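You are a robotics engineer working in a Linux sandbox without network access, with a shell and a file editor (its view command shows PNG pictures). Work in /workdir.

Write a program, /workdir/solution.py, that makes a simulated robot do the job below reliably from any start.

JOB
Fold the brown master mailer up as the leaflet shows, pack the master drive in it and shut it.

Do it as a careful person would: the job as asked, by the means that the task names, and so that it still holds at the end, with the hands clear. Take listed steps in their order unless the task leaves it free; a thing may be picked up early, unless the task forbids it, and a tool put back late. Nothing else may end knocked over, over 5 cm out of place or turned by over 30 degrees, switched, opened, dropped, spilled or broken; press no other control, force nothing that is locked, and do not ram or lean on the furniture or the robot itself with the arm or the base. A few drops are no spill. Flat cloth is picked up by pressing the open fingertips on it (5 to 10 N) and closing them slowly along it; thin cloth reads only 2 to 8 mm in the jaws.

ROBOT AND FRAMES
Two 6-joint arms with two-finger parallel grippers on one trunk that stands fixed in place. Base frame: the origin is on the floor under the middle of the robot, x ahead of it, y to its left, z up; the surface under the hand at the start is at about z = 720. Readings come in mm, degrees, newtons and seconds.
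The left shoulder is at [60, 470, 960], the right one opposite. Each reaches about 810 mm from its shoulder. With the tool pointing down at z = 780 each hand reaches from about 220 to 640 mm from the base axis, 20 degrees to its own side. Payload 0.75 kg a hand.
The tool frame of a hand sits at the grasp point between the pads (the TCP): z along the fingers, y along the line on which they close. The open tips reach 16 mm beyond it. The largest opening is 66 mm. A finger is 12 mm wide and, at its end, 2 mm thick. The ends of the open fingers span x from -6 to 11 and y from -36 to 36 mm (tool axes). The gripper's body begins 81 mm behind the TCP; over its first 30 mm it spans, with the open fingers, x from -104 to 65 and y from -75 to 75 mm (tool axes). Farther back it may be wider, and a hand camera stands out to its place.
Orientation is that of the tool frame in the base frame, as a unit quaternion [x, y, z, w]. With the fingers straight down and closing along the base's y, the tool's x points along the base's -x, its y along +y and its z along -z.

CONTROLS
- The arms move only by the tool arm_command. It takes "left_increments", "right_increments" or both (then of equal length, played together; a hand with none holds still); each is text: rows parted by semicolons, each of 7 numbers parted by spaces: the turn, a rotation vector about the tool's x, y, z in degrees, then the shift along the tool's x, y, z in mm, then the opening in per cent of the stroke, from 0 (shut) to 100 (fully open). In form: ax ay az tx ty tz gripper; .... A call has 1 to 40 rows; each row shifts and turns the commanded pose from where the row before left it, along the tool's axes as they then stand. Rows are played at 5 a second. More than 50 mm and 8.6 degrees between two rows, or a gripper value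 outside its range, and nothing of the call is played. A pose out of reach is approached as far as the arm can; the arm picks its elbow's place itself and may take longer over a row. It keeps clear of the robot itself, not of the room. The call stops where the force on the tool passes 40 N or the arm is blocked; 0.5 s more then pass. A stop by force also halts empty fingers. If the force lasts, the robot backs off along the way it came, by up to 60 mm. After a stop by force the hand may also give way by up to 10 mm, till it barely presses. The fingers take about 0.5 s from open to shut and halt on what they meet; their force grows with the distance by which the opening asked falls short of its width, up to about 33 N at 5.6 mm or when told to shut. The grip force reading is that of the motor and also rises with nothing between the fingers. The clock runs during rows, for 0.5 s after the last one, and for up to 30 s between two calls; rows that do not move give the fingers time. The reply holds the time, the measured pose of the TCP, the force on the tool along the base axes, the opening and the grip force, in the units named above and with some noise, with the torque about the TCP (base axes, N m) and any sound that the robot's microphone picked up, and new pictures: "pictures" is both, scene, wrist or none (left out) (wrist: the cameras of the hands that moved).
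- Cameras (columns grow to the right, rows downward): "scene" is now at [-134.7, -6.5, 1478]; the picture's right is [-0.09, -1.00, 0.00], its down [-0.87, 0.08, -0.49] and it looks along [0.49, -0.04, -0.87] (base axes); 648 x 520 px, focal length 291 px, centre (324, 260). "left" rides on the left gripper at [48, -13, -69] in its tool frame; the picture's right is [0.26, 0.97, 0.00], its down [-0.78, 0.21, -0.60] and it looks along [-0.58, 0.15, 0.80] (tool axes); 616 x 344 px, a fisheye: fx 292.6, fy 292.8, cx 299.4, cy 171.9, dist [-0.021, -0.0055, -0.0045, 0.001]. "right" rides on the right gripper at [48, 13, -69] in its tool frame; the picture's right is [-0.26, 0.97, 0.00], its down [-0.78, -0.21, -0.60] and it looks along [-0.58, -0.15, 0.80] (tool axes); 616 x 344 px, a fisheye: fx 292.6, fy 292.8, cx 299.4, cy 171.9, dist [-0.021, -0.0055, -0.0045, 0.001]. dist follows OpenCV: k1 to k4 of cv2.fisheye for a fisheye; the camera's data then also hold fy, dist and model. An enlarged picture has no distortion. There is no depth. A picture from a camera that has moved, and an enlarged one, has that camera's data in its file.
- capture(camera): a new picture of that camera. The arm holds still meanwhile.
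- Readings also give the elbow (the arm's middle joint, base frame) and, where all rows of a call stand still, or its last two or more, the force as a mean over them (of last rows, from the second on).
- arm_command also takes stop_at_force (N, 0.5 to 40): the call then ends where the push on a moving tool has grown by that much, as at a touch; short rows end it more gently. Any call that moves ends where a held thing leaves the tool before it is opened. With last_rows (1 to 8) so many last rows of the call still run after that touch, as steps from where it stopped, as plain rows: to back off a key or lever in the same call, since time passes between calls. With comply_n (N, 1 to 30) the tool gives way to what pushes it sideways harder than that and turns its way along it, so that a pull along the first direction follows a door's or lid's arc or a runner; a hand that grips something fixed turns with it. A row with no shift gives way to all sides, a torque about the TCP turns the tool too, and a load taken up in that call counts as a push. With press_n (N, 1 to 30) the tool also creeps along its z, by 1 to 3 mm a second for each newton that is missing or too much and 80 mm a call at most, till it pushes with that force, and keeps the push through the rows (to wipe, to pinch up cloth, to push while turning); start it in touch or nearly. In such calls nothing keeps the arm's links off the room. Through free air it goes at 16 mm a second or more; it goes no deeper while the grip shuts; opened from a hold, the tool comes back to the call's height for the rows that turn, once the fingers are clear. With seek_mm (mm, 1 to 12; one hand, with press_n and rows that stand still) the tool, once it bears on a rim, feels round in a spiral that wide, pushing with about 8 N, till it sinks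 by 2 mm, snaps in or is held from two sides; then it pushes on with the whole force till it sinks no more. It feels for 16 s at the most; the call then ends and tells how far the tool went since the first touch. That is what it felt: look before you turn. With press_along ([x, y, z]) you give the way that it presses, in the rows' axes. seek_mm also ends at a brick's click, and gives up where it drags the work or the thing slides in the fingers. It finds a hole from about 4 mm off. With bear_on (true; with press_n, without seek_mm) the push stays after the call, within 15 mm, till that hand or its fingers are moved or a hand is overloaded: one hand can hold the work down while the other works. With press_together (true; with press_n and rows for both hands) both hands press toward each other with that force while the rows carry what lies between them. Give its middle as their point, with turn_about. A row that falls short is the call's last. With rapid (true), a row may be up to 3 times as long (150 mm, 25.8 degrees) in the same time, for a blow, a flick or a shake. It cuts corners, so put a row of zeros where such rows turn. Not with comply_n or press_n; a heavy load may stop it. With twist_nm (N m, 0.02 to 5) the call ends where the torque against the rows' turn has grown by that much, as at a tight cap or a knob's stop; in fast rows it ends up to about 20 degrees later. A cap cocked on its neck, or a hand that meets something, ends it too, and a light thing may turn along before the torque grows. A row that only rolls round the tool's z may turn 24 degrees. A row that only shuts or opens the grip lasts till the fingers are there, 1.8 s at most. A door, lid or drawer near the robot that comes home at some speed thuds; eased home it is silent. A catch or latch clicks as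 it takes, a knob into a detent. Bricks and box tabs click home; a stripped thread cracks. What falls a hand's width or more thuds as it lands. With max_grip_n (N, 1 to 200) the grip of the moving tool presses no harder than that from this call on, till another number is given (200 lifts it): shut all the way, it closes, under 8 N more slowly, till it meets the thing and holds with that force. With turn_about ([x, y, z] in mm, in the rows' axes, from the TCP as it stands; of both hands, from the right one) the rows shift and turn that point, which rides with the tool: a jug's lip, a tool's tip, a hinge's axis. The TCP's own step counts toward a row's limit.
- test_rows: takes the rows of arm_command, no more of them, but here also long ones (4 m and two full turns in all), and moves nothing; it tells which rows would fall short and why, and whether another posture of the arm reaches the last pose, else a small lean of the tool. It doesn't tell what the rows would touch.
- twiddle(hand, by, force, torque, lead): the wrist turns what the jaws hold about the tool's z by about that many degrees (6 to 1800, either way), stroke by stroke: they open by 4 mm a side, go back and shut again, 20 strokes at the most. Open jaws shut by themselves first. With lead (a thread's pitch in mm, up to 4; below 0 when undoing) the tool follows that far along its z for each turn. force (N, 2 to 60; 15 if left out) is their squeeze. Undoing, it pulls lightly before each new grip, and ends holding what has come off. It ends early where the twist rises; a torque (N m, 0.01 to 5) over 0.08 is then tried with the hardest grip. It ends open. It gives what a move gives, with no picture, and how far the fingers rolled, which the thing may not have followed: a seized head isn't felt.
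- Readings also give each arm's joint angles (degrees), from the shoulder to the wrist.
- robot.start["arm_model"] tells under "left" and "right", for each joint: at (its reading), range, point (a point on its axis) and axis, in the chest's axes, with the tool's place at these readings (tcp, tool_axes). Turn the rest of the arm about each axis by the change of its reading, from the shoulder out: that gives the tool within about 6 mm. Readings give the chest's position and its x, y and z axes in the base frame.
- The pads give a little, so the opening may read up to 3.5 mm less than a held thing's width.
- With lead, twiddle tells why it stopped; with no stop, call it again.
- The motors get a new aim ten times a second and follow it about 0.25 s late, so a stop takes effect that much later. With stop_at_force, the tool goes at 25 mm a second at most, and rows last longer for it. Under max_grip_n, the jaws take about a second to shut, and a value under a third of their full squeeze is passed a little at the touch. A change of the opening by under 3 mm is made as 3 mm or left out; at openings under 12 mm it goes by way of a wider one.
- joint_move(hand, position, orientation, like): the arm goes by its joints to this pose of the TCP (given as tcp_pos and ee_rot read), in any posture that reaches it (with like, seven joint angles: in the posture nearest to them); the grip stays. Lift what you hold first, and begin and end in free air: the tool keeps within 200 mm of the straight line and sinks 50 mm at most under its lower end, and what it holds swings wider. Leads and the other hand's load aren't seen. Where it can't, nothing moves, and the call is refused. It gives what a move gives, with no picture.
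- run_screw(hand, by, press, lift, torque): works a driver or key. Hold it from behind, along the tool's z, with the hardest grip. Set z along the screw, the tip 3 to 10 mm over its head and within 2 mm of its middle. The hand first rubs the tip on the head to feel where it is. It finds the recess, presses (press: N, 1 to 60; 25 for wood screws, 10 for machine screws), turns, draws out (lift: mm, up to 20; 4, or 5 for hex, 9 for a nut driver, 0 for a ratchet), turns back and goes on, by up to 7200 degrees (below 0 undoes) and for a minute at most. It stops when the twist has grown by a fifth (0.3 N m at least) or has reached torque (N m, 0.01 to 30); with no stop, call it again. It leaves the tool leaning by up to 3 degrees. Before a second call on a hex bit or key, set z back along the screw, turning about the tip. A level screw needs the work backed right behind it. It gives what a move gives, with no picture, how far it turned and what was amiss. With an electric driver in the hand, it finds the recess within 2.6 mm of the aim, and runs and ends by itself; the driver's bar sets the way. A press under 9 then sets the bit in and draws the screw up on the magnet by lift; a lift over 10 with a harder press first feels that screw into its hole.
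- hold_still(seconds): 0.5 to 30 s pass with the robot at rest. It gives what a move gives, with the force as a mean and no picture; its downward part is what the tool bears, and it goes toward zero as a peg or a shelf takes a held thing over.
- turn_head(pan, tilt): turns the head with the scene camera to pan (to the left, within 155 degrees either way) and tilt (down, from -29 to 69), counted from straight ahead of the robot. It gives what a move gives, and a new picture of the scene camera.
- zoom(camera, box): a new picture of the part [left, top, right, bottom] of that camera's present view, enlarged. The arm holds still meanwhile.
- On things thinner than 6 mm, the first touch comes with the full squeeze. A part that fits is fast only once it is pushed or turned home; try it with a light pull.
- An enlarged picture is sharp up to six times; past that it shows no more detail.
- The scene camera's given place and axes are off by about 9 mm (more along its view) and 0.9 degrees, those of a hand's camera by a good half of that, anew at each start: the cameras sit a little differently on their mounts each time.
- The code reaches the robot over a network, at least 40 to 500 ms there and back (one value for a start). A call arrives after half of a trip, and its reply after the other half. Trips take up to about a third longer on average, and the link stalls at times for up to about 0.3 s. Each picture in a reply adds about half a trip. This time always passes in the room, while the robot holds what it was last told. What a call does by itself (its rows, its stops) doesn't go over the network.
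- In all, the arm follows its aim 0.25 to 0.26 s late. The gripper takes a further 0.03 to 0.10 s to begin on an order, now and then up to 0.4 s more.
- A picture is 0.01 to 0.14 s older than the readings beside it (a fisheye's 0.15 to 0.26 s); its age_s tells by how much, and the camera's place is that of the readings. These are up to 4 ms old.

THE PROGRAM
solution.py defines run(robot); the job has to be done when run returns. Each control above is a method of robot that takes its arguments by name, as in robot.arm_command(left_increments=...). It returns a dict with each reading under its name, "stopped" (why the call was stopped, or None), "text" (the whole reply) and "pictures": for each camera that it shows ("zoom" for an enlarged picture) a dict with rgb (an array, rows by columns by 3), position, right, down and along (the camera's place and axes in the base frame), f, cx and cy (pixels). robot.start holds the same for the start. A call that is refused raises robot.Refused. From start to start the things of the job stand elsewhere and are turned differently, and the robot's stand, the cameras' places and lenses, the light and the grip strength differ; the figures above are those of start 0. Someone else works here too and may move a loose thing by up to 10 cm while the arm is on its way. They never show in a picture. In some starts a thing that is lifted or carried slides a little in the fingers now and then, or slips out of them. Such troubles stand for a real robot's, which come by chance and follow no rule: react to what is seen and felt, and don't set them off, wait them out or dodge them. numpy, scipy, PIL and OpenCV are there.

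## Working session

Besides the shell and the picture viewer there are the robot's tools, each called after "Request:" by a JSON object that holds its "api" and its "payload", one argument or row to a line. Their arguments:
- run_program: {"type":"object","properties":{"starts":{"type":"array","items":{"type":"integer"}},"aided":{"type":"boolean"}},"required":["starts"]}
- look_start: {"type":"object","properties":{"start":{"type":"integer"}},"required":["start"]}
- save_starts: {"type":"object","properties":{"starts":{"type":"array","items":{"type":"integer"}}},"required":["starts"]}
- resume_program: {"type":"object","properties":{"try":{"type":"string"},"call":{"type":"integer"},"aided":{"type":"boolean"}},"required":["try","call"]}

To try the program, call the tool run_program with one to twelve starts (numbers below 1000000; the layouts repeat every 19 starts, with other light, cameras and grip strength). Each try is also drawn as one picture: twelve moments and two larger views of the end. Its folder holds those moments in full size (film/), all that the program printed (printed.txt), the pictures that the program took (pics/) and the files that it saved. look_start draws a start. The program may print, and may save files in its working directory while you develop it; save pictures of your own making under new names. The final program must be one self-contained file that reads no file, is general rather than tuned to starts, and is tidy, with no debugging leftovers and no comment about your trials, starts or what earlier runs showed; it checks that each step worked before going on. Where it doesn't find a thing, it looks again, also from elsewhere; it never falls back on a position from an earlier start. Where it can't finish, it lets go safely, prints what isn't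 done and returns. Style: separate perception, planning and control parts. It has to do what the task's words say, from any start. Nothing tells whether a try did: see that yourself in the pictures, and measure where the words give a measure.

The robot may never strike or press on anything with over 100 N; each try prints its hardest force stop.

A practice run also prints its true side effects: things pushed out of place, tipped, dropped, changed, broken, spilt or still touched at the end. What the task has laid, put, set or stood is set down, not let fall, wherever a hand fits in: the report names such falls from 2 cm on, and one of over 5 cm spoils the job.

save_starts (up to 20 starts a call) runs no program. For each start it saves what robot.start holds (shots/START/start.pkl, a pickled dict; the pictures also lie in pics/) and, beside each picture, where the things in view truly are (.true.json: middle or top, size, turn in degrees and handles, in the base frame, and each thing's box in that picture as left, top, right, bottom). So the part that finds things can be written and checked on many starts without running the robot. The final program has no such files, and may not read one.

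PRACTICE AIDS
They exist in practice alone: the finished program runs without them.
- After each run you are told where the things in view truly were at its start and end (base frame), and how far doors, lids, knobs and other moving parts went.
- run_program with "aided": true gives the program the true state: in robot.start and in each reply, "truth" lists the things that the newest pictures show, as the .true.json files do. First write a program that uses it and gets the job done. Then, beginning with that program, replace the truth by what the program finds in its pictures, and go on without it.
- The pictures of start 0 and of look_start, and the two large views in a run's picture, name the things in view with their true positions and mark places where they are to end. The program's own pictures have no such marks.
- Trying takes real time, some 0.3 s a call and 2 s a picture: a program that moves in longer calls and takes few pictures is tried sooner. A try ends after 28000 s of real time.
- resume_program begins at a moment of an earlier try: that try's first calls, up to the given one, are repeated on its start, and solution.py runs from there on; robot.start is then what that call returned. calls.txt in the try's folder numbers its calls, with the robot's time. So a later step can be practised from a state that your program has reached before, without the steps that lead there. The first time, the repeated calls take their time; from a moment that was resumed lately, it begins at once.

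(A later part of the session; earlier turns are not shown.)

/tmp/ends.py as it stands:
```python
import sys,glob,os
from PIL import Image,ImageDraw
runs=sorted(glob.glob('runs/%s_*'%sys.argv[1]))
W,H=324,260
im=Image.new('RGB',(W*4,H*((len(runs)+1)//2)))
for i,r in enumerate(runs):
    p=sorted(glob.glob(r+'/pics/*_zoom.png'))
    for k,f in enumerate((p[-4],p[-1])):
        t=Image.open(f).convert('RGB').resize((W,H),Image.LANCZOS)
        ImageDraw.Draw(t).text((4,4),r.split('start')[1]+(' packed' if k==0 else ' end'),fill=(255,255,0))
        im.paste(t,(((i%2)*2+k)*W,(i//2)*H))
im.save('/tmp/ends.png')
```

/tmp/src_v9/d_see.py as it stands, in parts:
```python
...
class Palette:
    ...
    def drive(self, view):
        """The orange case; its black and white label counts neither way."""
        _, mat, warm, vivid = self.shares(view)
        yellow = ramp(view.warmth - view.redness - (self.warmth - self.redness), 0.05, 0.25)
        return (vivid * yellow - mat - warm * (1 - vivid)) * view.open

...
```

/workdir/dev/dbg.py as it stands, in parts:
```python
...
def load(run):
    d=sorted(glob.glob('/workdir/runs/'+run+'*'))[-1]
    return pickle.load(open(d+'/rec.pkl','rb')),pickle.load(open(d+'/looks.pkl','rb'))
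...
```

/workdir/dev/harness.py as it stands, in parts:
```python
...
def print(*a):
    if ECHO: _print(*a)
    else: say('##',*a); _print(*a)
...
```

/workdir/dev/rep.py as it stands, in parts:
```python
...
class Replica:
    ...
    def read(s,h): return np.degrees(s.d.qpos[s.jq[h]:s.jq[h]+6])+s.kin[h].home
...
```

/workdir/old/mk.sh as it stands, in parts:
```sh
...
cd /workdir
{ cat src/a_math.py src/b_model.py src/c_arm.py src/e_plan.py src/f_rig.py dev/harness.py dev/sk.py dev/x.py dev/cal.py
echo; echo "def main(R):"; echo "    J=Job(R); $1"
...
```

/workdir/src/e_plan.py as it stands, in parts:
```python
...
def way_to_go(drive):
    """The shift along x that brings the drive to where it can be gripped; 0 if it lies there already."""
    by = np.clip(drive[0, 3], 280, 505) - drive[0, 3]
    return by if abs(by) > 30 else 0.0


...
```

```bash
cd /workdir; time timeout 570 python3 /tmp/mcp.py > /tmp/mcp.out 2>&1; wc -l /tmp/mcp.out; grep -o "carry [^ ]*" /tmp/mcp.out | sort | uniq -c | sort -rn; grep -c '!!' /tmp/mcp.out; grep '!!' /tmp/mcp.out | head
```

```text
299 /tmp/mcp.out
     11 carry 12/3
     11 carry 12/-1
      9 carry 12/1
      8 carry 10/7
      8 carry 10/-7
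      8 carry 10/-6
      6 carry 12/2
      6 carry 12/-3
      6 carry 11/-4
      6 carry -2/-10
      5 carry 25/-6
      5 carry 23/-9
      5 carry 2/-10
      5 carry 12/-0
      5 carry 11/5
      5 carry 11/4
      5 carry -4/-9
      5 carry -11/-5
      4 carry 7/-14
      4 carry 26/-1
      4 carry 25/3
      4 carry 25/-7
      4 carry 25/-4
      4 carry 25/-3
      4 carry 22/-15
      4 carry 20/-18
      4 carry 20/-17
      4 carry 12/-2
      4 carry 11/6
      4 carry 1/-10
      4 carry -14/6
      4 carry -11/-4
      4 carry -1/-10
      3 carry 9/-13
      3 carry 26/-0
      3 carry 25/4
      3 carry 24/4
      3 carry 23/-8
      3 carry 21/-12
      3 carry 16/-21
      3 carry 11/-6
      3 carry 11/-11
      3 carry -3/-9
      2 carry 6/-8
      2 carry 5/-9
      2 carry 5/-15
      2 carry 4/-9
      2 carry 26/-2
      2 carry 25/6
      2 carry 25/-8
      2 carry 23/7
      2 carry 23/6
      2 carry 22/-14
      2 carry 21/-16
      2 carry 18/-19
      2 carry 15/-22
      2 carry 14/-7
      2 carry 12/0
      2 carry 11/-5
      2 carry 10/6
      2 carry -3/-10
      2 carry -10/-7
      2 carry -10/-6
      1 carry 9/8
      1 carry 8/9
      1 carry 8/-14
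      1 carry 6/-14
      1 carry 5/11
      1 carry 4/-15
      1 carry 34/-4
      1 carry 3/-10
      1 carry 26/0
      1 carry 25/5
      1 carry 25/-5
      1 carry 24/3
      1 carry 24/-9
      1 carry 24/-8
      1 carry 24/-5
      1 carry 24/-4
      1 carry 24/-3
      1 carry 24/-2
      1 carry 24/-11
      1 carry 24/-10
      1 carry 23/8
      1 carry 23/-6
      1 carry 23/-13
      1 carry 23/-12
      1 carry 23/-11
      1 carry 22/-12
      1 carry 22/-11
      1 carry 22/-10
      1 carry 21/13
      1 carry 21/-15
      1 carry 21/-13
      1 carry 17/-20
      1 carry 15/-4
      1 carry 14/6
      1 carry 14/-6
      1 carry 13/-8
      1 carry -5/-9
      1 carry -25/-8
      1 carry -25/-6
      1 carry -25/-5
      1 carry -25/-4
      1 carry -25/-3
      1 carry -19/-19
      1 carry -18/-17
      1 carry -15/3
      1 carry -15/0
      1 carry -14/8
      1 carry -14/7
2
1010 k7 (530 -89 33) box101 !!the drive is out of reach
1018 k12 (535 -89 16) box101 !!the drive is out of reach
real	4m42.050s
user	9m2.413s
sys	0m1.088s
```

```bash
cd /workdir; grep -o "clr [-0-9]* crowd [0-9]*$" /tmp/mcp.out | awk '{print int(($2+100)/5)*5-100}' | sort -n | uniq -c; awk '$3>"(519" ' /tmp/mcp.out | head -50; python3 - <<'E'
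import json,glob
for n in range(19):
    f=glob.glob('shots/%d/pics/*scene.true.json'%n) or glob.glob('shots/%d/**/*scene*.true.json'%n,recursive=True)
    d=json.load(open(f[0]))
    it=d if isinstance(d,list) else d.get('things',d)
    for t in it:
        if 'drive' in str(t.get('name','')): print(n,t.get('centre'),t.get('turn',t.get('yaw')))
E
```

```text
     13 10
     56 15
     40 20
     27 25
     35 30
     37 35
     11 40
     11 45
     21 50
     20 55
     26 60
1007 k1 (572 -142 10) box98 nudge 0/-20 clr 41 crowd 0 carry 24/4 cam+1 clr 55 crowd 0
1007 k4 (578 -156 -1) box44 nudge 0/-35 clr 38 crowd 0 carry 12/-0 cam+1 clr 16 crowd 0
1007 k6 (530 -246 -19) box44 carry -3/-9 cam-1 clr 17 crowd 14
1007 k7 (523 -232 9) box44 carry 12/2 cam+1 clr 29 crowd 3
1007 k10 (524 -144 -4) box44 carry -1/-10 cam-1 clr 17 crowd 0
1007 k12 (569 -221 35) box44 nudge 0/-20 clr 66 crowd 0 carry 10/7 cam+1 clr 33 crowd 0
1007 k16 (545 -209 -6) box44 nudge 0/-20 clr 54 crowd 0 carry 12/-1 cam+1 clr 27 crowd 0
1008 k1 (536 -75 -20) box119 nudge 22/0 clr 56 crowd 0 carry 20/-18 cam+1 clr 44 crowd 0
1008 k2 (590 -162 24) box44 nudge 0/-45 clr 42 crowd 0 carry 11/5 cam+1 clr 21 crowd 0
1008 k6 (541 -195 -12) box44 nudge 0/-20 clr 78 crowd 0 carry 12/-3 cam+1 clr 25 crowd 0
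1008 k11 (534 -174 -5) box44 carry -1/-10 cam-1 clr 17 crowd 0
1008 k12 (530 -191 -32) box44 carry 10/-6 cam+1 clr 22 crowd 0
1008 k13 (526 -180 -14) box44 carry 12/-3 cam+1 clr 21 crowd 0
1008 k14 (526 -127 22) box44 carry 4/-9 cam-1 clr 16 crowd 0
1008 k16 (528 -61 -3) box119 carry 23/-11 cam+1 clr 41 crowd 0
1009 k1 (548 -101 -32) box119 nudge 0/-20 clr 22 crowd 0 carry 16/-21 cam+1 clr 58 crowd 0
1009 k4 (547 -44 -31) box119 nudge 22/-20 clr 19 crowd 0 carry 16/-21 cam+1 clr 13 crowd 0
1009 k13 (552 -198 3) box44 nudge 0/-20 clr 43 crowd 0 carry 12/1 cam+1 clr 27 crowd 0
1009 k14 (574 -138 8) box102 nudge 0/-20 clr 41 crowd 0 carry 24/4 cam+1 clr 55 crowd 0
1009 k15 (555 -188 9) box44 nudge 0/-20 clr 33 crowd 0 carry 12/2 cam+1 clr 25 crowd 0
1010 k1 (552 -81 29) box119 nudge 22/-20 clr 56 crowd 0 carry 25/4 cam+1 clr 64 crowd 0
1010 k2 (582 -133 17) box107 nudge 0/-35 clr 77 crowd 0 carry 23/8 cam+1 clr 56 crowd 0
1010 k5 (588 -97 14) box119 nudge 0/-35 clr 53 crowd 0 carry 25/-4 cam+1 clr 64 crowd 0
1010 k6 (540 -189 -30) box44 nudge 0/-0 clr 37 crowd 0 carry 10/-6 cam+1 clr 23 crowd 0
1010 k7 (530 -89 33) box101 !!the drive is out of reach
1010 k8 (528 -152 -33) box44 carry 10/-7 cam+1 clr 14 crowd 0
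1010 k10 (526 -92 -6) box98 carry 24/-3 cam+1 clr 44 crowd 0
1011 k2 (532 -182 -7) box44 carry 23/-13 cam+1 clr 63 crowd 1
1011 k6 (523 -250 -24) box44 carry -4/-9 cam-1 clr 17 crowd 0
1011 k12 (537 -169 22) box44 nudge 0/-20 clr 15 crowd 0 carry -11/-5 cam+1 clr 22 crowd 0
1011 k13 (586 -210 -4) box44 nudge 0/-45 clr 89 crowd 0 carry 12/-1 cam+1 clr 27 crowd 0
1012 k2 (537 -289 12) box44 nudge 0/-45 clr 78 crowd 9 carry 12/2 cam+1 clr 32 crowd 17
1012 k7 (550 -165 13) box44 nudge 22/-20 clr 65 crowd 0 carry 12/3 cam+1 clr 20 crowd 0
1012 k10 (538 -254 -9) box44 nudge 0/-45 clr 94 crowd 0 carry -2/-10 cam-1 clr 17 crowd 0
1012 k13 (528 -209 9) box44 carry 13/-8 cam+1 clr 39 crowd 0
1012 k14 (543 -255 9) box44 nudge 0/-45 clr 95 crowd 0 carry 2/-10 cam-1 clr 17 crowd 7
1012 k15 (528 -176 -7) box44 carry 12/-1 cam+1 clr 20 crowd 0
1013 k5 (577 -127 21) box113 nudge 0/-20 clr 41 crowd 0 carry 26/-0 cam+1 clr 64 crowd 1
1013 k6 (545 -203 7) box44 nudge 0/-20 clr 23 crowd 15 carry 12/1 cam+1 clr 23 crowd 11
1013 k9 (539 -209 18) box44 nudge 0/-20 clr 30 crowd 25 carry -14/6 cam+1 clr 15 crowd 5
1013 k14 (520 -184 17) box44 carry 12/3 cam+1 clr 24 crowd 19
1014 k2 (563 -220 -19) box44 nudge 0/-20 clr 65 crowd 0 carry 11/-4 cam+1 clr 28 crowd 0
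1014 k3 (536 -283 6) box44 nudge 0/-0 clr 129 crowd 0 carry 12/1 cam+1 clr 35 crowd 3
1014 k6 (521 -151 32) box44 carry -10/-6 cam+1 clr 16 crowd 0
1014 k9 (567 -234 -35) box44 nudge 0/-20 clr 79 crowd 0 carry 10/-7 cam+1 clr 30 crowd 0
1014 k12 (555 -163 -14) box44 nudge 22/-20 clr 62 crowd 0 carry 12/-3 cam+1 clr 19 crowd 0
1014 k13 (582 -236 13) box44 nudge 0/-35 clr 117 crowd 0 carry 12/3 cam+1 clr 31 crowd 0
1014 k16 (528 -250 0) box44 carry 12/0 cam+1 clr 32 crowd 0
1015 k2 (527 -99 -25) box91 carry 22/-11 cam+1 clr 45 crowd 0
1015 k5 (570 -151 14) box89 nudge 0/-20 clr 41 crowd 0 carry 23/6 cam+1 clr 55 crowd 6
0 [388.0, -261.0, 730.0] -3.0
1 [246.0, -168.0, 730.0] 122.0
2 [305.0, -241.0, 730.0] 24.0
3 [293.0, -152.0, 730.0] -99.0
4 [366.0, -249.0, 730.0] 8.0
5 [392.0, -247.0, 730.0] 13.0
6 [467.0, -90.0, 730.0] 107.0
7 [491.0, -219.0, 730.0] -123.0
8 [410.0, -192.0, 730.0] -6.0
9 [472.0, -147.0, 730.0] -13.0
10 [319.0, -111.0, 730.0] -27.0
11 [261.0, -158.0, 730.0] -126.0
12 [510.0, -174.0, 730.0] -57.0
13 [510.0, -91.0, 730.0] -94.0
14 [306.0, -287.0, 730.0] -85.0
15 [440.0, 25.0, 730.0] 52.0
16 [294.0, -136.0, 730.0] -26.0
17 [384.0, -76.0, 730.0] -141.0
18 [331.0, -109.0, 730.0] -55.0
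```

```bash
cd /workdir; python3 - <<'E'
p='src/e_plan.py'; s=open(p).read()
old='''    by = np.clip(drive[0, 3], 280, 505) - drive[0, 3]
    return by if abs(by) > 30 else 0.0
'''
new='''    x = drive[0, 3]
    return 0.0 if 250 < x < 525 else np.clip(x, 280, 505) - x
'''
assert old in s
open(p,'w').write(s.replace(old,new))
E
dev/mk.sh "$(cat /tmp/fx2.py)"; cat dev/harness.py | head -80
```

```text
# ---- development harness: logging, truth-based eyes, record/resume ----
import sys, pickle, time, glob
np.set_printoptions(precision=1,suppress=True,linewidth=220)
_TN={'front':'front wall','back':'back wall','lid':'lid','tuck':'tuck flap','front ear':'front ear','back ear':'back ear','outer':'outer wall','top':'wall top','inner':'inner wall','wing':'lid wing'}
_AB={'front':'F','back':'B','lid':'lid','tuck':'tuck','front ear':'fe','back ear':'be','outer':'o','top':'t','inner':'i','wing':'w'}
def _tn(n): return 'brown master mailer '+(_TN[n] if isinstance(n,str) else HAND[n[1]]+' '+_TN[n[0]])
def ab(n): return _AB[n] if isinstance(n,str) else HAND[n[1]][0]+_AB[n[0]]
def true_angles(r):
    T={x['name']:x for x in r.get('truth',[])}
    return {n:T[_tn(n)]['now'] for n in PANELS if n!='base' and _tn(n) in T}
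def true_drive(r):
    for x in r.get('truth',[]):
        if x['name']=='master drive': return x
def true_pose(r,known={}):
    T={x['name']:x for x in r.get('truth',[])}; A={**known,**true_angles(r)}; P=[];Q=[]; b=T.get('brown master mailer')
    if b: P.append((0,0)); Q.append(b['centre'][:2])
    for n,(par,p,_,_) in PANELS.items():
        if par is None or _tn(n) not in T or n[0]=='wing': continue
        q=par; ok=True
        while q!='base': ok&=q in A; q=PANELS[q][0]
        if ok: P.append(panel_point(par,A,p[0],{'back ear':83.5,'front ear':-83.5}.get(n[0],p[1]),MID)[:2]); Q.append(T[_tn(n)]['pivot'][:2])
    if len(P)<2 and not b: return None
    P=np.array(P,float);Q=np.array(Q,float); p=P-P.mean(0); q=Q-Q.mean(0); y=np.radians(b['yaw']) if b else 0; w=3e3 if b else 0
    yaw=np.degrees(np.arctan2((p[:,0]*q[:,1]-p[:,1]*q[:,0]).sum()+w*np.sin(y),(p*q).sum()+w*np.cos(y)))
    return on_table(*(Q.mean(0)-turn((0,0,1),yaw)[:2,:2]@P.mean(0)),yaw)
OUT=[]; FINE=False; ECHO=False; T00=time.time(); RESUME=None
def say(*a):
    OUT.append(' '.join(str(x) for x in a))
    if ECHO: print(OUT[-1])
    else: open('out.txt','w').write('\n'.join(OUT)+'\n')
class Rec:
    def __init__(s,robot):
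        s._r=robot; s.Refused=robot.Refused; s._old=[]; s.rig=None; s.A={}; s.shown={}; s.P=None; s.ptxt=''
        if RESUME and not ECHO: s._old=pickle.load(open(glob.glob('/workdir/runs/'+RESUME[0]+'*/rec.pkl')[0],'rb'))[:RESUME[1]+1]
        s.start=s._old[0][2] if s._old else robot.start; s._log=[('start',{},s.start)]
    def note(s,i,name,kw,r):
        f=sys._getframe(2)
        while f.f_code.co_name in ('go','swing','together','play','wait','look','picture','<lambda>','_look','track','looking_round'): f=f.f_back
        s.A.update(true_angles(r)); P=true_pose(r,s.A); s.P=s.P if P is None else P; t='%d %.0f %s'%(i,r.get('time',0),f.f_code.co_name if name=='arm_command' else name[:4])
        if s.P is not None:
            b=[x for x in r.get('truth',[]) if x['name']=='brown master mailer']
            p=' (%.0f %.0f %.0f%s)'%(s.P[0,3],s.P[1,3],yaw_of(s.P),' t%g'%b[0]['tilt'] if b and b[0]['tilt'] else '')
            if p!=s.ptxt: t+=p; s.ptxt=p
        for n,a in s.A.items():
            if abs(a-s.shown.get(n,0))>=1.5: t+=' %s=%.0f'%(ab(n),a); s.shown[n]=a
        for sd,h in HAND.items():
            if s.rig and h+'_increments' in kw:
                arm=s.rig.arms[sd]; M=arm.model.chain(arm.joints(r))[0]; I=inverse(s.rig.work if s.P is None else s.P); v=lambda x:' '.join(('%.1f' if FINE else '%.0f')%(a+1e-9) for a in x).replace('-0 ','0 ')
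                t+=' |%s %s e %s F %s o%.0f'%(h[0],v(apply(I@M,arm.way.contact)),v(I[:3,:3]@(apply(M,arm.way.contact)-arm.way.tip)),v(-I[:3,:3]@r[h+'_wrist_force']),r[h+'_opening'])
        x=' '.join(l for l in r.get('text','').split('\n') if not l.startswith(('left_','right_','chest','head','time','left joints allow','right joints allow','stops so far','taken')))
        if name!='zoom': say(t,'' if 'of its own' in x else x[:200])
    def __getattr__(s,name):
        def f(**kw):
            i=len(s._log)
            if i<len(s._old):
                assert s._old[i][0]==name,(i,name,s._old[i][0]); r=s._old[i][2]
                if s._old[i][1]!=kw: say('!! differs',i)
            else:
                try: r=getattr(s._r,name)(**kw)
                except s.Refused as e: r=dict(refused=str(e))
            s._log.append((name,kw,r))
            if 'refused' in r: say('REFUSED',r['refused']); raise s.Refused(r['refused'])
            s.note(i,name,kw,r); return r
        return f

_print=print
def print(*a):
    if ECHO: _print(*a)
    else: say('##',*a); _print(*a)
LOOKS=[]
_Eyes=Eyes
class Eyes(_Eyes):
    def track(s,pose):
        R=s.robot; before=dict(s.angles); worked=dict(s.expected); out=_Eyes.track(s,pose); share,p,A,_=out
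        LOOKS.append(dict(i=len(R._log)-1,pose=pose,before=before,angles={**before,**worked},worked=worked,out=(p,A,share),mount=s.mount,screens=s.screens(),P=R.P,A=dict(R.A),pal=vars(s.palette),clutter=list(s.clutter)))
        if R.P is not None:
            d=inverse(R.P)@p
            say('   see %d sh %.2f d(%.1f %.1f %.1f)'%(len(R._log)-1,share,d[0,3],d[1,3],yaw_of(d)),' '.join('%s %.0f/%.0f'%(ab(n),A[n],R.A.get(n,0)) for n in A if n in worked or (n in('back','lid') and abs(A[n]-R.A.get(n,0))>3)))
        else: say('   see %d sh %.2f (%.0f %.0f %.0f)'%(len(R._log)-1,share,p[0,3],p[1,3],yaw_of(p)),' '.join('%s %.0f'%(ab(n),A[n]) for n in A if n in worked or n in('back','lid')))
        return out
```

Request:
{"api": "run_program", "payload": {
  "starts": [181,186,190,183],
  "aided": true
}}

```text
start 181: the program ran to its end; ended at 812 s after 337 calls; force stops 0; side effects: none; picture: runs/056_start181/film.png
truly, at the start (base frame, mm): brown master mailer middle [304.0, 232.0, 721.0], turned -86.0 degrees; master drive middle [319.0, -111.0, 730.0], turned -27.0 degrees; brown master mailer inside top [308.0, 232.0, 723.0], turned -86.0 degrees; brown master mailer right inner wall middle [317.0, 58.0, 721.0], turned to 0.0 degrees (shut 90.0, open 0.0); brown master mailer right wall top middle [315.0, 87.0, 721.0], turned to 0.0 degrees (shut 90.0, open 0.0); brown master mailer right outer wall middle [312.0, 117.0, 721.0], turned to -0.0 degrees (shut 90.0, open 0.0); brown master mailer right front ear middle [231.0, 117.0, 721.0], turned to -0.0 degrees (shut 90.0, open 0.0); brown master mailer right back ear middle [394.0, 128.0, 721.0], turned to 0.0 degrees (shut 90.0, open 0.0); brown master mailer left back ear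 middle [378.0, 347.0, 721.0], turned to 0.0 degrees (shut 90.0, open 0.0); brown master mailer left outer wall middle [296.0, 347.0, 721.0], turned to -0.0 degrees (shut 90.0, open 0.0); brown master mailer left wall top middle [294.0, 376.0, 721.0], turned to 0.0 degrees (shut 90.0, open 0.0); brown master mailer front wall middle [222.0, 226.0, 721.0], turned to 0.0 degrees (shut 90.0, open 0.0); brown master mailer left inner wall middle [292.0, 406.0, 721.0], turned to 0.0 degrees (shut 90.0, open 0.0); brown master mailer back wall middle [387.0, 238.0, 721.0], turned to -0.0 degrees (shut 90.0, open 0.0); brown master mailer right lid wing middle [476.0, 148.0, 721.0], turned to 0.0 degrees (shut 90.0, open 0.0); brown master mailer left lid wing middle [463.0, 340.0, 721.0], turned to 0.0 degrees (shut 90.0, open 0.0)
truly, at the end (base frame, mm): brown master mailer middle [357.0, 44.0, 721.0], turned -88.0 degrees; master drive middle [364.0, 40.0, 733.0], turned -87.0 degrees; brown master mailer inside top [361.0, 44.0, 723.0], turned -88.0 degrees; microphone grille middle [270.0, -245.0, 753.0], turned -90.0 degrees; microphone capsule middle [360.0, -245.0, 745.0], turned -90.0 degrees; microphone sleeve middle [450.0, -245.0, 768.0], turned -90.0 degrees; valve microphone chassis middle [380.0, -385.0, 796.0], turned -90.0 degrees; brown master mailer left wall top middle [354.0, 129.0, 775.0], turned to 78.7 degrees (shut 90.0, open 0.0); brown master mailer left outer wall middle [354.0, 133.0, 748.0], turned to 89.6 degrees (shut 90.0, open 0.0); brown master mailer left front ear middle [322.0, 128.0, 747.0], turned to 89.5 degrees (shut 90.0, open 0.0); brown master mailer left inner wall middle [354.0, 126.0, 750.0], turned to 100.4 degrees (shut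 90.0, open 0.0); brown master mailer left lid wing middle [354.0, 118.0, 753.0], turned to 98.7 degrees (shut 90.0, open 0.0); brown master mailer right wall top middle [360.0, -41.0, 775.0], turned to 80.1 degrees (shut 90.0, open 0.0); brown master mailer left back ear middle [385.0, 131.0, 746.0], turned to 89.5 degrees (shut 90.0, open 0.0); brown master mailer right front ear middle [328.0, -42.0, 747.0], turned to 89.5 degrees (shut 90.0, open 0.0); brown master mailer right outer wall middle [361.0, -44.0, 748.0], turned to 89.6 degrees (shut 90.0, open 0.0)
truly, parts that move: brown master mailer right inner wall turns from 90 (shut) to 0 (open) degrees: 0 at the start, -5.8 to 110.9 on the way, 99 at the end; brown master mailer right wall top turns from 90 (shut) to 0 (open) degrees: 0 at the start, -7.8 to 97.8 on the way, 80.1 at the end; brown master mailer right outer wall turns from 90 (shut) to 0 (open) degrees: -0 at the start, -0.1 to 90.5 on the way, 89.6 at the end; brown master mailer right front ear turns from 90 (shut) to 0 (open) degrees: -0 at the start, -22.7 to 172 on the way, 89.5 at the end; brown master mailer right back ear turns from 90 (shut) to 0 (open) degrees: 0 at the start, -15.1 to 160.5 on the way, 89.5 at the end; brown master mailer left back ear turns from 90 (shut) to 0 (open) degrees: 0 at the start, -32.7 to 158.7 on the way, 89.5 at the end; brown master mailer left outer wall turns from 90 (shut) to 0 (open) degrees: -0 at the start, -4.5 to 90.5 on the way, 89.6 at the end; brown master mailer left wall top turns from 90 (shut) to 0 (open) degrees: 0 at the start, 0 to 99.2 on the way, 78.7 at the end
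folding the left ears in: the back ear does not stay in
The mailer is folded, packed and shut.

start 186: the program ran to its end; ended at 764 s after 301 calls; force stops 0; side effects: none; picture: runs/056_start186/film.png
truly, at the start (base frame, mm): brown master mailer middle [290.0, 245.0, 721.0], turned -53.0 degrees; master drive middle [440.0, 25.0, 730.0], turned 52.0 degrees; brown master mailer inside top [293.0, 247.0, 723.0], turned -53.0 degrees; brown master mailer right front ear middle [290.0, 108.0, 721.0], turned to -0.0 degrees (shut 90.0, open 0.0); brown master mailer right inner wall middle [394.0, 105.0, 721.0], turned to 0.0 degrees (shut 90.0, open 0.0); brown master mailer right wall top middle [377.0, 128.0, 721.0], turned to 0.0 degrees (shut 90.0, open 0.0); brown master mailer right outer wall middle [359.0, 152.0, 721.0], turned to -0.0 degrees (shut 90.0, open 0.0); brown master mailer front wall middle [224.0, 195.0, 721.0], turned to 0.0 degrees (shut 90.0, open 0.0); brown master mailer right back ear middle [421.0, 206.0, 721.0], turned to 0.0 degrees (shut 90.0, open 0.0); microphone grille middle [220.0, -245.0, 753.0], turned -90.0 degrees; microphone capsule middle [310.0, -245.0, 745.0], turned -90.0 degrees; microphone sleeve middle [400.0, -245.0, 768.0], turned -90.0 degrees; brown master mailer left back ear middle [290.0, 381.0, 721.0], turned to 0.0 degrees (shut 90.0, open 0.0); brown master mailer left outer wall middle [222.0, 337.0, 721.0], turned to -0.0 degrees (shut 90.0, open 0.0); brown master mailer left lid wing middle [366.0, 421.0, 721.0], turned to 0.0 degrees (shut 90.0, open 0.0); brown master mailer left wall top middle [204.0, 361.0, 721.0], turned to 0.0 degrees (shut 90.0, open 0.0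)
truly, at the end (base frame, mm): brown master mailer middle [354.0, 53.0, 721.0], turned -87.0 degrees; master drive middle [364.0, 48.0, 733.0], turned 95.0 degrees; brown master mailer inside top [358.0, 53.0, 723.0], turned -87.0 degrees; microphone sleeve middle [400.0, -245.0, 768.0], turned -90.0 degrees; microphone grille middle [220.0, -245.0, 753.0], turned -90.0 degrees; microphone capsule middle [310.0, -245.0, 745.0], turned -90.0 degrees; valve microphone chassis middle [330.0, -385.0, 796.0], turned -90.0 degrees; brown master mailer left wall top middle [349.0, 138.0, 775.0], turned to 78.4 degrees (shut 90.0, open 0.0); brown master mailer left outer wall middle [349.0, 141.0, 748.0], turned to 89.6 degrees (shut 90.0, open 0.0); brown master mailer left front ear middle [317.0, 136.0, 747.0], turned to 89.5 degrees (shut 90.0, open 0.0); brown master mailer left inner wall middle [349.0, 134.0, 750.0], turned to 100.6 degrees (shut 90.0, open 0.0); brown master mailer left lid wing middle [350.0, 127.0, 753.0], turned to 98.6 degrees (shut 90.0, open 0.0); brown master mailer right wall top middle [358.0, -32.0, 775.0], turned to 81.1 degrees (shut 90.0, open 0.0); brown master mailer left back ear middle [380.0, 139.0, 746.0], turned to 89.5 degrees (shut 90.0, open 0.0); brown master mailer right front ear middle [326.0, -34.0, 747.0], turned to 89.5 degrees (shut 90.0, open 0.0); brown master mailer right outer wall middle [358.0, -36.0, 748.0], turned to 89.5 degrees (shut 90.0, open 0.0)
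truly, parts that move: brown master mailer right front ear turns from 90 (shut) to 0 (open) degrees: -0 at the start, -16.9 to 172 on the way, 89.5 at the end; brown master mailer right inner wall turns from 90 (shut) to 0 (open) degrees: 0 at the start, -6.1 to 99.7 on the way, 98 at the end; brown master mailer right wall top turns from 90 (shut) to 0 (open) degrees: 0 at the start, -8.4 to 95.6 on the way, 81.1 at the end; brown master mailer right outer wall turns from 90 (shut) to 0 (open) degrees: -0 at the start, -0 to 90.6 on the way, 89.5 at the end; brown master mailer front wall turns from 90 (shut) to 0 (open) degrees: 0 at the start, -0.1 to 144.1 on the way, 89.3 at the end; brown master mailer right back ear turns from 90 (shut) to 0 (open) degrees: 0 at the start, -19.3 to 163.5 on the way, 89.5 at the end; brown master mailer left back ear turns from 90 (shut) to 0 (open) degrees: 0 at the start, -40.6 to 161.9 on the way, 89.5 at the end; brown master mailer left outer wall turns from 90 (shut) to 0 (open) degrees: -0 at the start, -0.1 to 90.5 on the way, 89.6 at the end
The mailer is folded, packed and shut.

start 190: the program ran to its end; ended at 709 s after 301 calls; force stops 0; side effects: none; picture: runs/056_start190/film.png
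truly, at the start (base frame, mm): brown master mailer middle [308.0, 22.0, 721.0], turned -62.0 degrees; master drive middle [388.0, -261.0, 730.0], turned -3.0 degrees; brown master mailer inside top [311.0, 24.0, 723.0], turned -62.0 degrees; brown master mailer back wall middle [381.0, 61.0, 721.0], turned to -0.0 degrees (shut 90.0, open 0.0); brown master mailer lid middle [453.0, 100.0, 721.0], turned to -0.0 degrees (shut 90.0, open 0.0); brown master mailer left lid wing middle [408.0, 185.0, 721.0], turned to 0.0 degrees (shut 90.0, open 0.0); brown master mailer left back ear middle [328.0, 157.0, 721.0], turned to 0.0 degrees (shut 90.0, open 0.0); brown master mailer right lid wing middle [499.0, 16.0, 721.0], turned to 0.0 degrees (shut 90.0, open 0.0); brown master mailer right back ear middle [432.0, -36.0, 721.0], turned to 0.0 degrees (shut 90.0, open 0.0); brown master mailer tuck flap middle [521.0, 137.0, 721.0], turned to -0.0 degrees (shut 90.0, open 0.0); brown master mailer right inner wall middle [390.0, -131.0, 721.0], turned to 0.0 degrees (shut 90.0, open 0.0); microphone sleeve middle [450.0, -395.0, 768.0], turned -90.0 degrees; brown master mailer right wall top middle [376.0, -106.0, 721.0], turned to 0.0 degrees (shut 90.0, open 0.0); brown master mailer left outer wall middle [253.0, 123.0, 721.0], turned to -0.0 degrees (shut 90.0, open 0.0); brown master mailer right outer wall middle [362.0, -79.0, 721.0], turned to -0.0 degrees (shut 90.0, open 0.0); microphone capsule middle [360.0, -395.0, 745.0], turned -90.0 degrees
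truly, at the end (base frame, mm): brown master mailer middle [356.0, 41.0, 721.0], turned -87.0 degrees; master drive middle [358.0, 38.0, 733.0], turned -87.0 degrees; brown master mailer inside top [360.0, 41.0, 723.0], turned -87.0 degrees; microphone grille middle [270.0, -395.0, 753.0], turned -90.0 degrees; microphone capsule middle [360.0, -395.0, 745.0], turned -90.0 degrees; microphone sleeve middle [450.0, -395.0, 768.0], turned -90.0 degrees; brown master mailer left wall top middle [351.0, 126.0, 775.0], turned to 78.2 degrees (shut 90.0, open 0.0); brown master mailer left outer wall middle [351.0, 129.0, 748.0], turned to 89.6 degrees (shut 90.0, open 0.0); brown master mailer left front ear middle [319.0, 124.0, 747.0], turned to 89.5 degrees (shut 90.0, open 0.0); brown master mailer left inner wall middle [351.0, 122.0, 750.0], turned to 100.8 degrees (shut 90.0, open 0.0); brown master mailer right wall top middle [360.0, -44.0, 775.0], turned to 80.3 degrees (shut 90.0, open 0.0); brown master mailer left lid wing middle [351.0, 114.0, 753.0], turned to 101.9 degrees (shut 90.0, open 0.0); brown master mailer left back ear middle [382.0, 128.0, 746.0], turned to 89.5 degrees (shut 90.0, open 0.0); brown master mailer right front ear middle [328.0, -46.0, 747.0], turned to 89.5 degrees (shut 90.0, open 0.0); brown master mailer right outer wall middle [361.0, -48.0, 748.0], turned to 89.6 degrees (shut 90.0, open 0.0); brown master mailer right inner wall middle [360.0, -40.0, 750.0], turned to 98.8 degrees (shut 90.0, open 0.0)
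truly, parts that move: brown master mailer back wall turns from 90 (shut) to 0 (open) degrees: -0 at the start, -0.1 to 92.4 on the way, 91.3 at the end; brown master mailer lid turns from 90 (shut) to 0 (open) degrees: -0 at the start, -74.8 to 91.1 on the way, 91.1 at the end; brown master mailer left lid wing turns from 90 (shut) to 0 (open) degrees: 0 at the start, -31.8 to 172 on the way, 101.9 at the end; brown master mailer left back ear turns from 90 (shut) to 0 (open) degrees: 0 at the start, -22.6 to 158.4 on the way, 89.5 at the end; brown master mailer right lid wing turns from 90 (shut) to 0 (open) degrees: 0 at the start, -1 to 172 on the way, 102.1 at the end; brown master mailer right back ear turns from 90 (shut) to 0 (open) degrees: 0 at the start, -9.8 to 164.6 on the way, 89.5 at the end; brown master mailer tuck flap turns from 90 (shut) to 0 (open) degrees: -0 at the start, -0 to 117.1 on the way, 88.4 at the end; brown master mailer right inner wall turns from 90 (shut) to 0 (open) degrees: 0 at the start, -7.6 to 110.9 on the way, 98.8 at the end
The mailer is folded, packed and shut.

start 183: the program ran to its end; ended at 687 s after 281 calls; force stops 0; side effects: none; picture: runs/056_start183/film.png
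truly, at the start (base frame, mm): brown master mailer middle [315.0, 104.0, 721.0], turned -88.0 degrees; master drive middle [510.0, -174.0, 730.0], turned -57.0 degrees; brown master mailer inside top [319.0, 104.0, 723.0], turned -88.0 degrees; brown master mailer left back ear middle [392.0, 217.0, 721.0], turned to 0.0 degrees (shut 90.0, open 0.0); brown master mailer left outer wall middle [310.0, 219.0, 721.0], turned to -0.0 degrees (shut 90.0, open 0.0); brown master mailer left wall top middle [309.0, 249.0, 721.0], turned to 0.0 degrees (shut 90.0, open 0.0); brown master mailer left inner wall middle [308.0, 278.0, 721.0], turned to 0.0 degrees (shut 90.0, open 0.0); brown master mailer right inner wall middle [322.0, -70.0, 721.0], turned to 0.0 degrees (shut 90.0, open 0.0); brown master mailer back wall middle [398.0, 107.0, 721.0], turned to -0.0 degrees (shut 90.0, open 0.0); brown master mailer left lid wing middle [477.0, 207.0, 721.0], turned to 0.0 degrees (shut 90.0, open 0.0); brown master mailer right wall top middle [321.0, -41.0, 721.0], turned to 0.0 degrees (shut 90.0, open 0.0); brown master mailer left front ear middle [229.0, 210.0, 721.0], turned to -0.0 degrees (shut 90.0, open 0.0); microphone sleeve middle [450.0, -345.0, 768.0], turned -90.0 degrees; brown master mailer lid middle [479.0, 110.0, 721.0], turned to -0.0 degrees (shut 90.0, open 0.0); brown master mailer right back ear middle [401.0, -2.0, 721.0], turned to 0.0 degrees (shut 90.0, open 0.0); brown master mailer right outer wall middle [320.0, -11.0, 721.0], turned to -0.0 degrees (shut 90.0, open 0.0)
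truly, at the end (base frame, mm): brown master mailer middle [354.0, 46.0, 721.0], turned -89.0 degrees; master drive middle [362.0, 48.0, 733.0], turned -88.0 degrees; brown master mailer inside top [358.0, 46.0, 723.0], turned -89.0 degrees; microphone grille middle [270.0, -345.0, 753.0], turned -90.0 degrees; microphone capsule middle [360.0, -345.0, 745.0], turned -90.0 degrees; microphone sleeve middle [450.0, -345.0, 768.0], turned -90.0 degrees; brown master mailer left wall top middle [353.0, 132.0, 775.0], turned to 79.3 degrees (shut 90.0, open 0.0); brown master mailer left outer wall middle [353.0, 135.0, 748.0], turned to 89.6 degrees (shut 90.0, open 0.0); brown master mailer left front ear middle [321.0, 131.0, 747.0], turned to 89.5 degrees (shut 90.0, open 0.0); brown master mailer left inner wall middle [353.0, 128.0, 750.0], turned to 99.8 degrees (shut 90.0, open 0.0); brown master mailer left lid wing middle [354.0, 119.0, 753.0], turned to 102.1 degrees (shut 90.0, open 0.0); brown master mailer right wall top middle [355.0, -39.0, 775.0], turned to 80.4 degrees (shut 90.0, open 0.0); brown master mailer left back ear middle [385.0, 132.0, 746.0], turned to 89.5 degrees (shut 90.0, open 0.0); brown master mailer right front ear middle [323.0, -39.0, 747.0], turned to 89.5 degrees (shut 90.0, open 0.0); brown master mailer right outer wall middle [356.0, -42.0, 748.0], turned to 89.5 degrees (shut 90.0, open 0.0); valve microphone chassis middle [380.0, -485.0, 796.0], turned -90.0 degrees
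truly, parts that move: brown master mailer left back ear turns from 90 (shut) to 0 (open) degrees: 0 at the start, -44.3 to 166.1 on the way, 89.5 at the end; brown master mailer left outer wall turns from 90 (shut) to 0 (open) degrees: -0 at the start, -0.1 to 90.5 on the way, 89.6 at the end; brown master mailer left wall top turns from 90 (shut) to 0 (open) degrees: 0 at the start, 0 to 99.4 on the way, 79.3 at the end; brown master mailer left inner wall turns from 90 (shut) to 0 (open) degrees: 0 at the start, 0 to 106 on the way, 99.8 at the end; brown master mailer right inner wall turns from 90 (shut) to 0 (open) degrees: 0 at the start, -5.3 to 109.8 on the way, 98.7 at the end; brown master mailer back wall turns from 90 (shut) to 0 (open) degrees: -0 at the start, -0.1 to 92.4 on the way, 91.1 at the end; brown master mailer left lid wing turns from 90 (shut) to 0 (open) degrees: 0 at the start, -33.8 to 172 on the way, 102.1 at the end; brown master mailer right wall top turns from 90 (shut) to 0 (open) degrees: 0 at the start, -7.2 to 98.4 on the way, 80.4 at the end
The mailer is folded, packed and shut.
```

```bash
cd /workdir; for r in runs/056_*; do echo == $r; awk '/fixture done/{f=1} f' $r/out.txt | grep -v "^   see" | grep -E "carry|set_down|grip_drive|##|drag|hold " | cut -c1-170; done; python3 /tmp/ends.py 056
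```

```text
== runs/056_start181
## fixture done
290 694 hold |r 218 203 34 e 4 1 -5 F -2 3 -2 o0 
291 696 hold |r 217 204 17 e 3 2 -4 F 3 -2 -13 o0 
292 699 drag_along |r 223 140 18 e 8 5 1 F 2 -7 -5 o0 
293 702 drag_along |r 217 135 19 e 3 0 -2 F 2 -3 4 o0 
294 703 drag_along |r 215 137 88 e 1 3 1 F 1 -1 2 o0 
299 715 carry_drive (361 120 -90) |r 218 158 120 e 1 2 0 F -2 3 -1 o66 
300 717 carry_drive |r 220 154 53 e 3 -1 -2 F 0 -1 -2 o66 
302 718 grip_drive |r 217 157 10 e 0 1 -0 F -1 3 -1 o66 
303 720 grip_drive |r 215 159 10 e -2 4 1 F -1 1 -0 o50 
304 723 carry |r 164 -7 23 e 4 -1 -3 F 4 -3 4 o50 
306 727 carry |r 8 -2 24 e 6 0 -6 F -4 2 -0 o50 
307 730 set_down (362 124 -90) |r 6 0 15 e 1 2 3 F -4 1 -9 o50 
308 732 set_down (356 122 -93) ri=99 |r 6 8 119 e 3 5 1 F 2 -1 2 o50 
332 799 hold 
336 812 hold 
## The mailer is folded, packed and shut.
== runs/056_start183
## fixture done
243 592 carry_drive |r 179 122 119 e 2 0 -1 F -3 2 -1 o66 
244 593 carry_drive |r 179 119 54 e 2 -3 -1 F 1 -1 -2 o66 
246 595 grip_drive |r 178 120 8 e 1 -2 -1 F -3 2 -0 o66 
247 597 grip_drive |r 177 121 9 e 0 -1 -1 F -3 3 -1 o51 
248 599 carry (352 120 -90) |r 158 0 24 e 1 0 -3 F 4 -2 3 o51 
250 604 carry |r 0 4 24 e 1 -2 -5 F -4 1 -0 o51 
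251 606 set_down (350 120 -91) |r -3 9 11 e -1 0 -1 F 0 0 -6 o51 
252 608 set_down (346 119 -93) |r -1 14 119 e 2 1 1 F 1 0 2 o50 
276 673 hold 
280 686 hold 
## The mailer is folded, packed and shut.
== runs/056_start186
## fixture done
263 664 carry_drive |r 160 144 120 e -1 0 -0 F -3 4 -1 o66 
264 665 carry_drive |r 161 143 53 e -1 -2 -2 F 0 -1 -2 o66 
266 667 grip_drive |r 158 143 9 e -3 -2 -0 F -3 4 -2 o66 
267 669 grip_drive |r 158 145 9 e -4 0 -0 F -2 1 -1 o51 
268 672 carry |r 166 -6 23 e 0 1 -3 F 3 -2 5 o51 
270 676 carry |r 8 3 29 e 0 0 -1 F 0 0 0 o51 
271 678 set_down (356 131 -89) |r 9 4 14 e -2 1 1 F -4 3 -7 o51 
272 681 set_down (353 130 -91) |r 12 10 117 e 2 4 -0 F 0 -1 3 o50 
296 750 hold (354 52 -87) 
300 764 hold 
## The mailer is folded, packed and shut.
== runs/056_start190
## fixture done
263 617 carry_drive |r 185 26 115 e -1 0 -1 F -2 3 -2 o66 
264 618 carry_drive |r 186 25 49 e 1 -1 -2 F 1 -1 -1 o66 
266 620 grip_drive |r 186 26 4 e 0 -1 -2 F -2 2 -2 o66 
267 622 grip_drive |r 185 27 4 e -1 0 -2 F -2 2 -3 o50 
268 623 carry |r 156 -9 19 e 2 -3 -4 F 4 -3 4 o50 
270 627 carry |r -1 -2 19 e 3 -2 -7 F -4 2 1 o50 
271 629 set_down (359 85 -91) |r -3 0 7 e -1 1 -2 F 0 1 -6 o50 
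272 632 set_down (361 82 -89) |r -6 -2 114 e 0 0 -0 F 1 -2 2 o50 
296 696 hold (356 41 -87) 
300 709 hold 
## The mailer is folded, packed and shut.
```

View /tmp/ends.png

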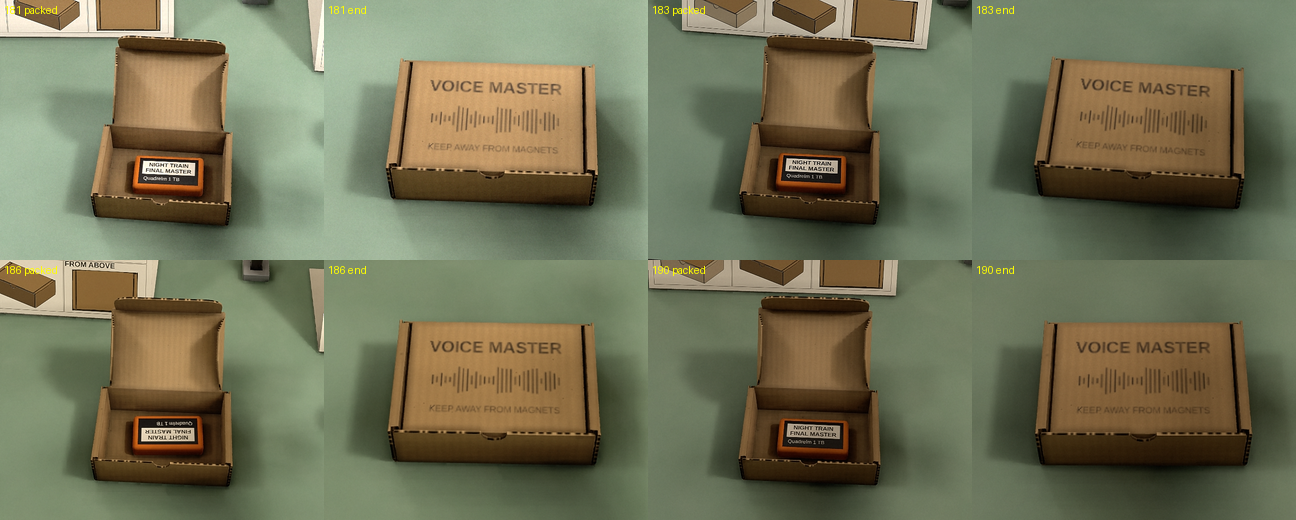

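```bash
cd /workdir; rm -rf /tmp/src_v10; cp -r src /tmp/src_v10; cat src/[a-g]_*.py > solution.py; python3 -m py_compile solution.py && echo ok; awk 'length>120' solution.py | wc -l; grep -n "truth\|open(\|pickle\|harness" solution.py; python3 -m pyflakes solution.py 2>&1 | head; cp solution.py /tmp/final_v3.py; md5sum solution.py; wc -l solution.py
```

```text
ok
0
python3.13: No module named pyflakes
8e49c36960df439609ae1f6ea61ca2ea  solution.py
1920 solution.py
```

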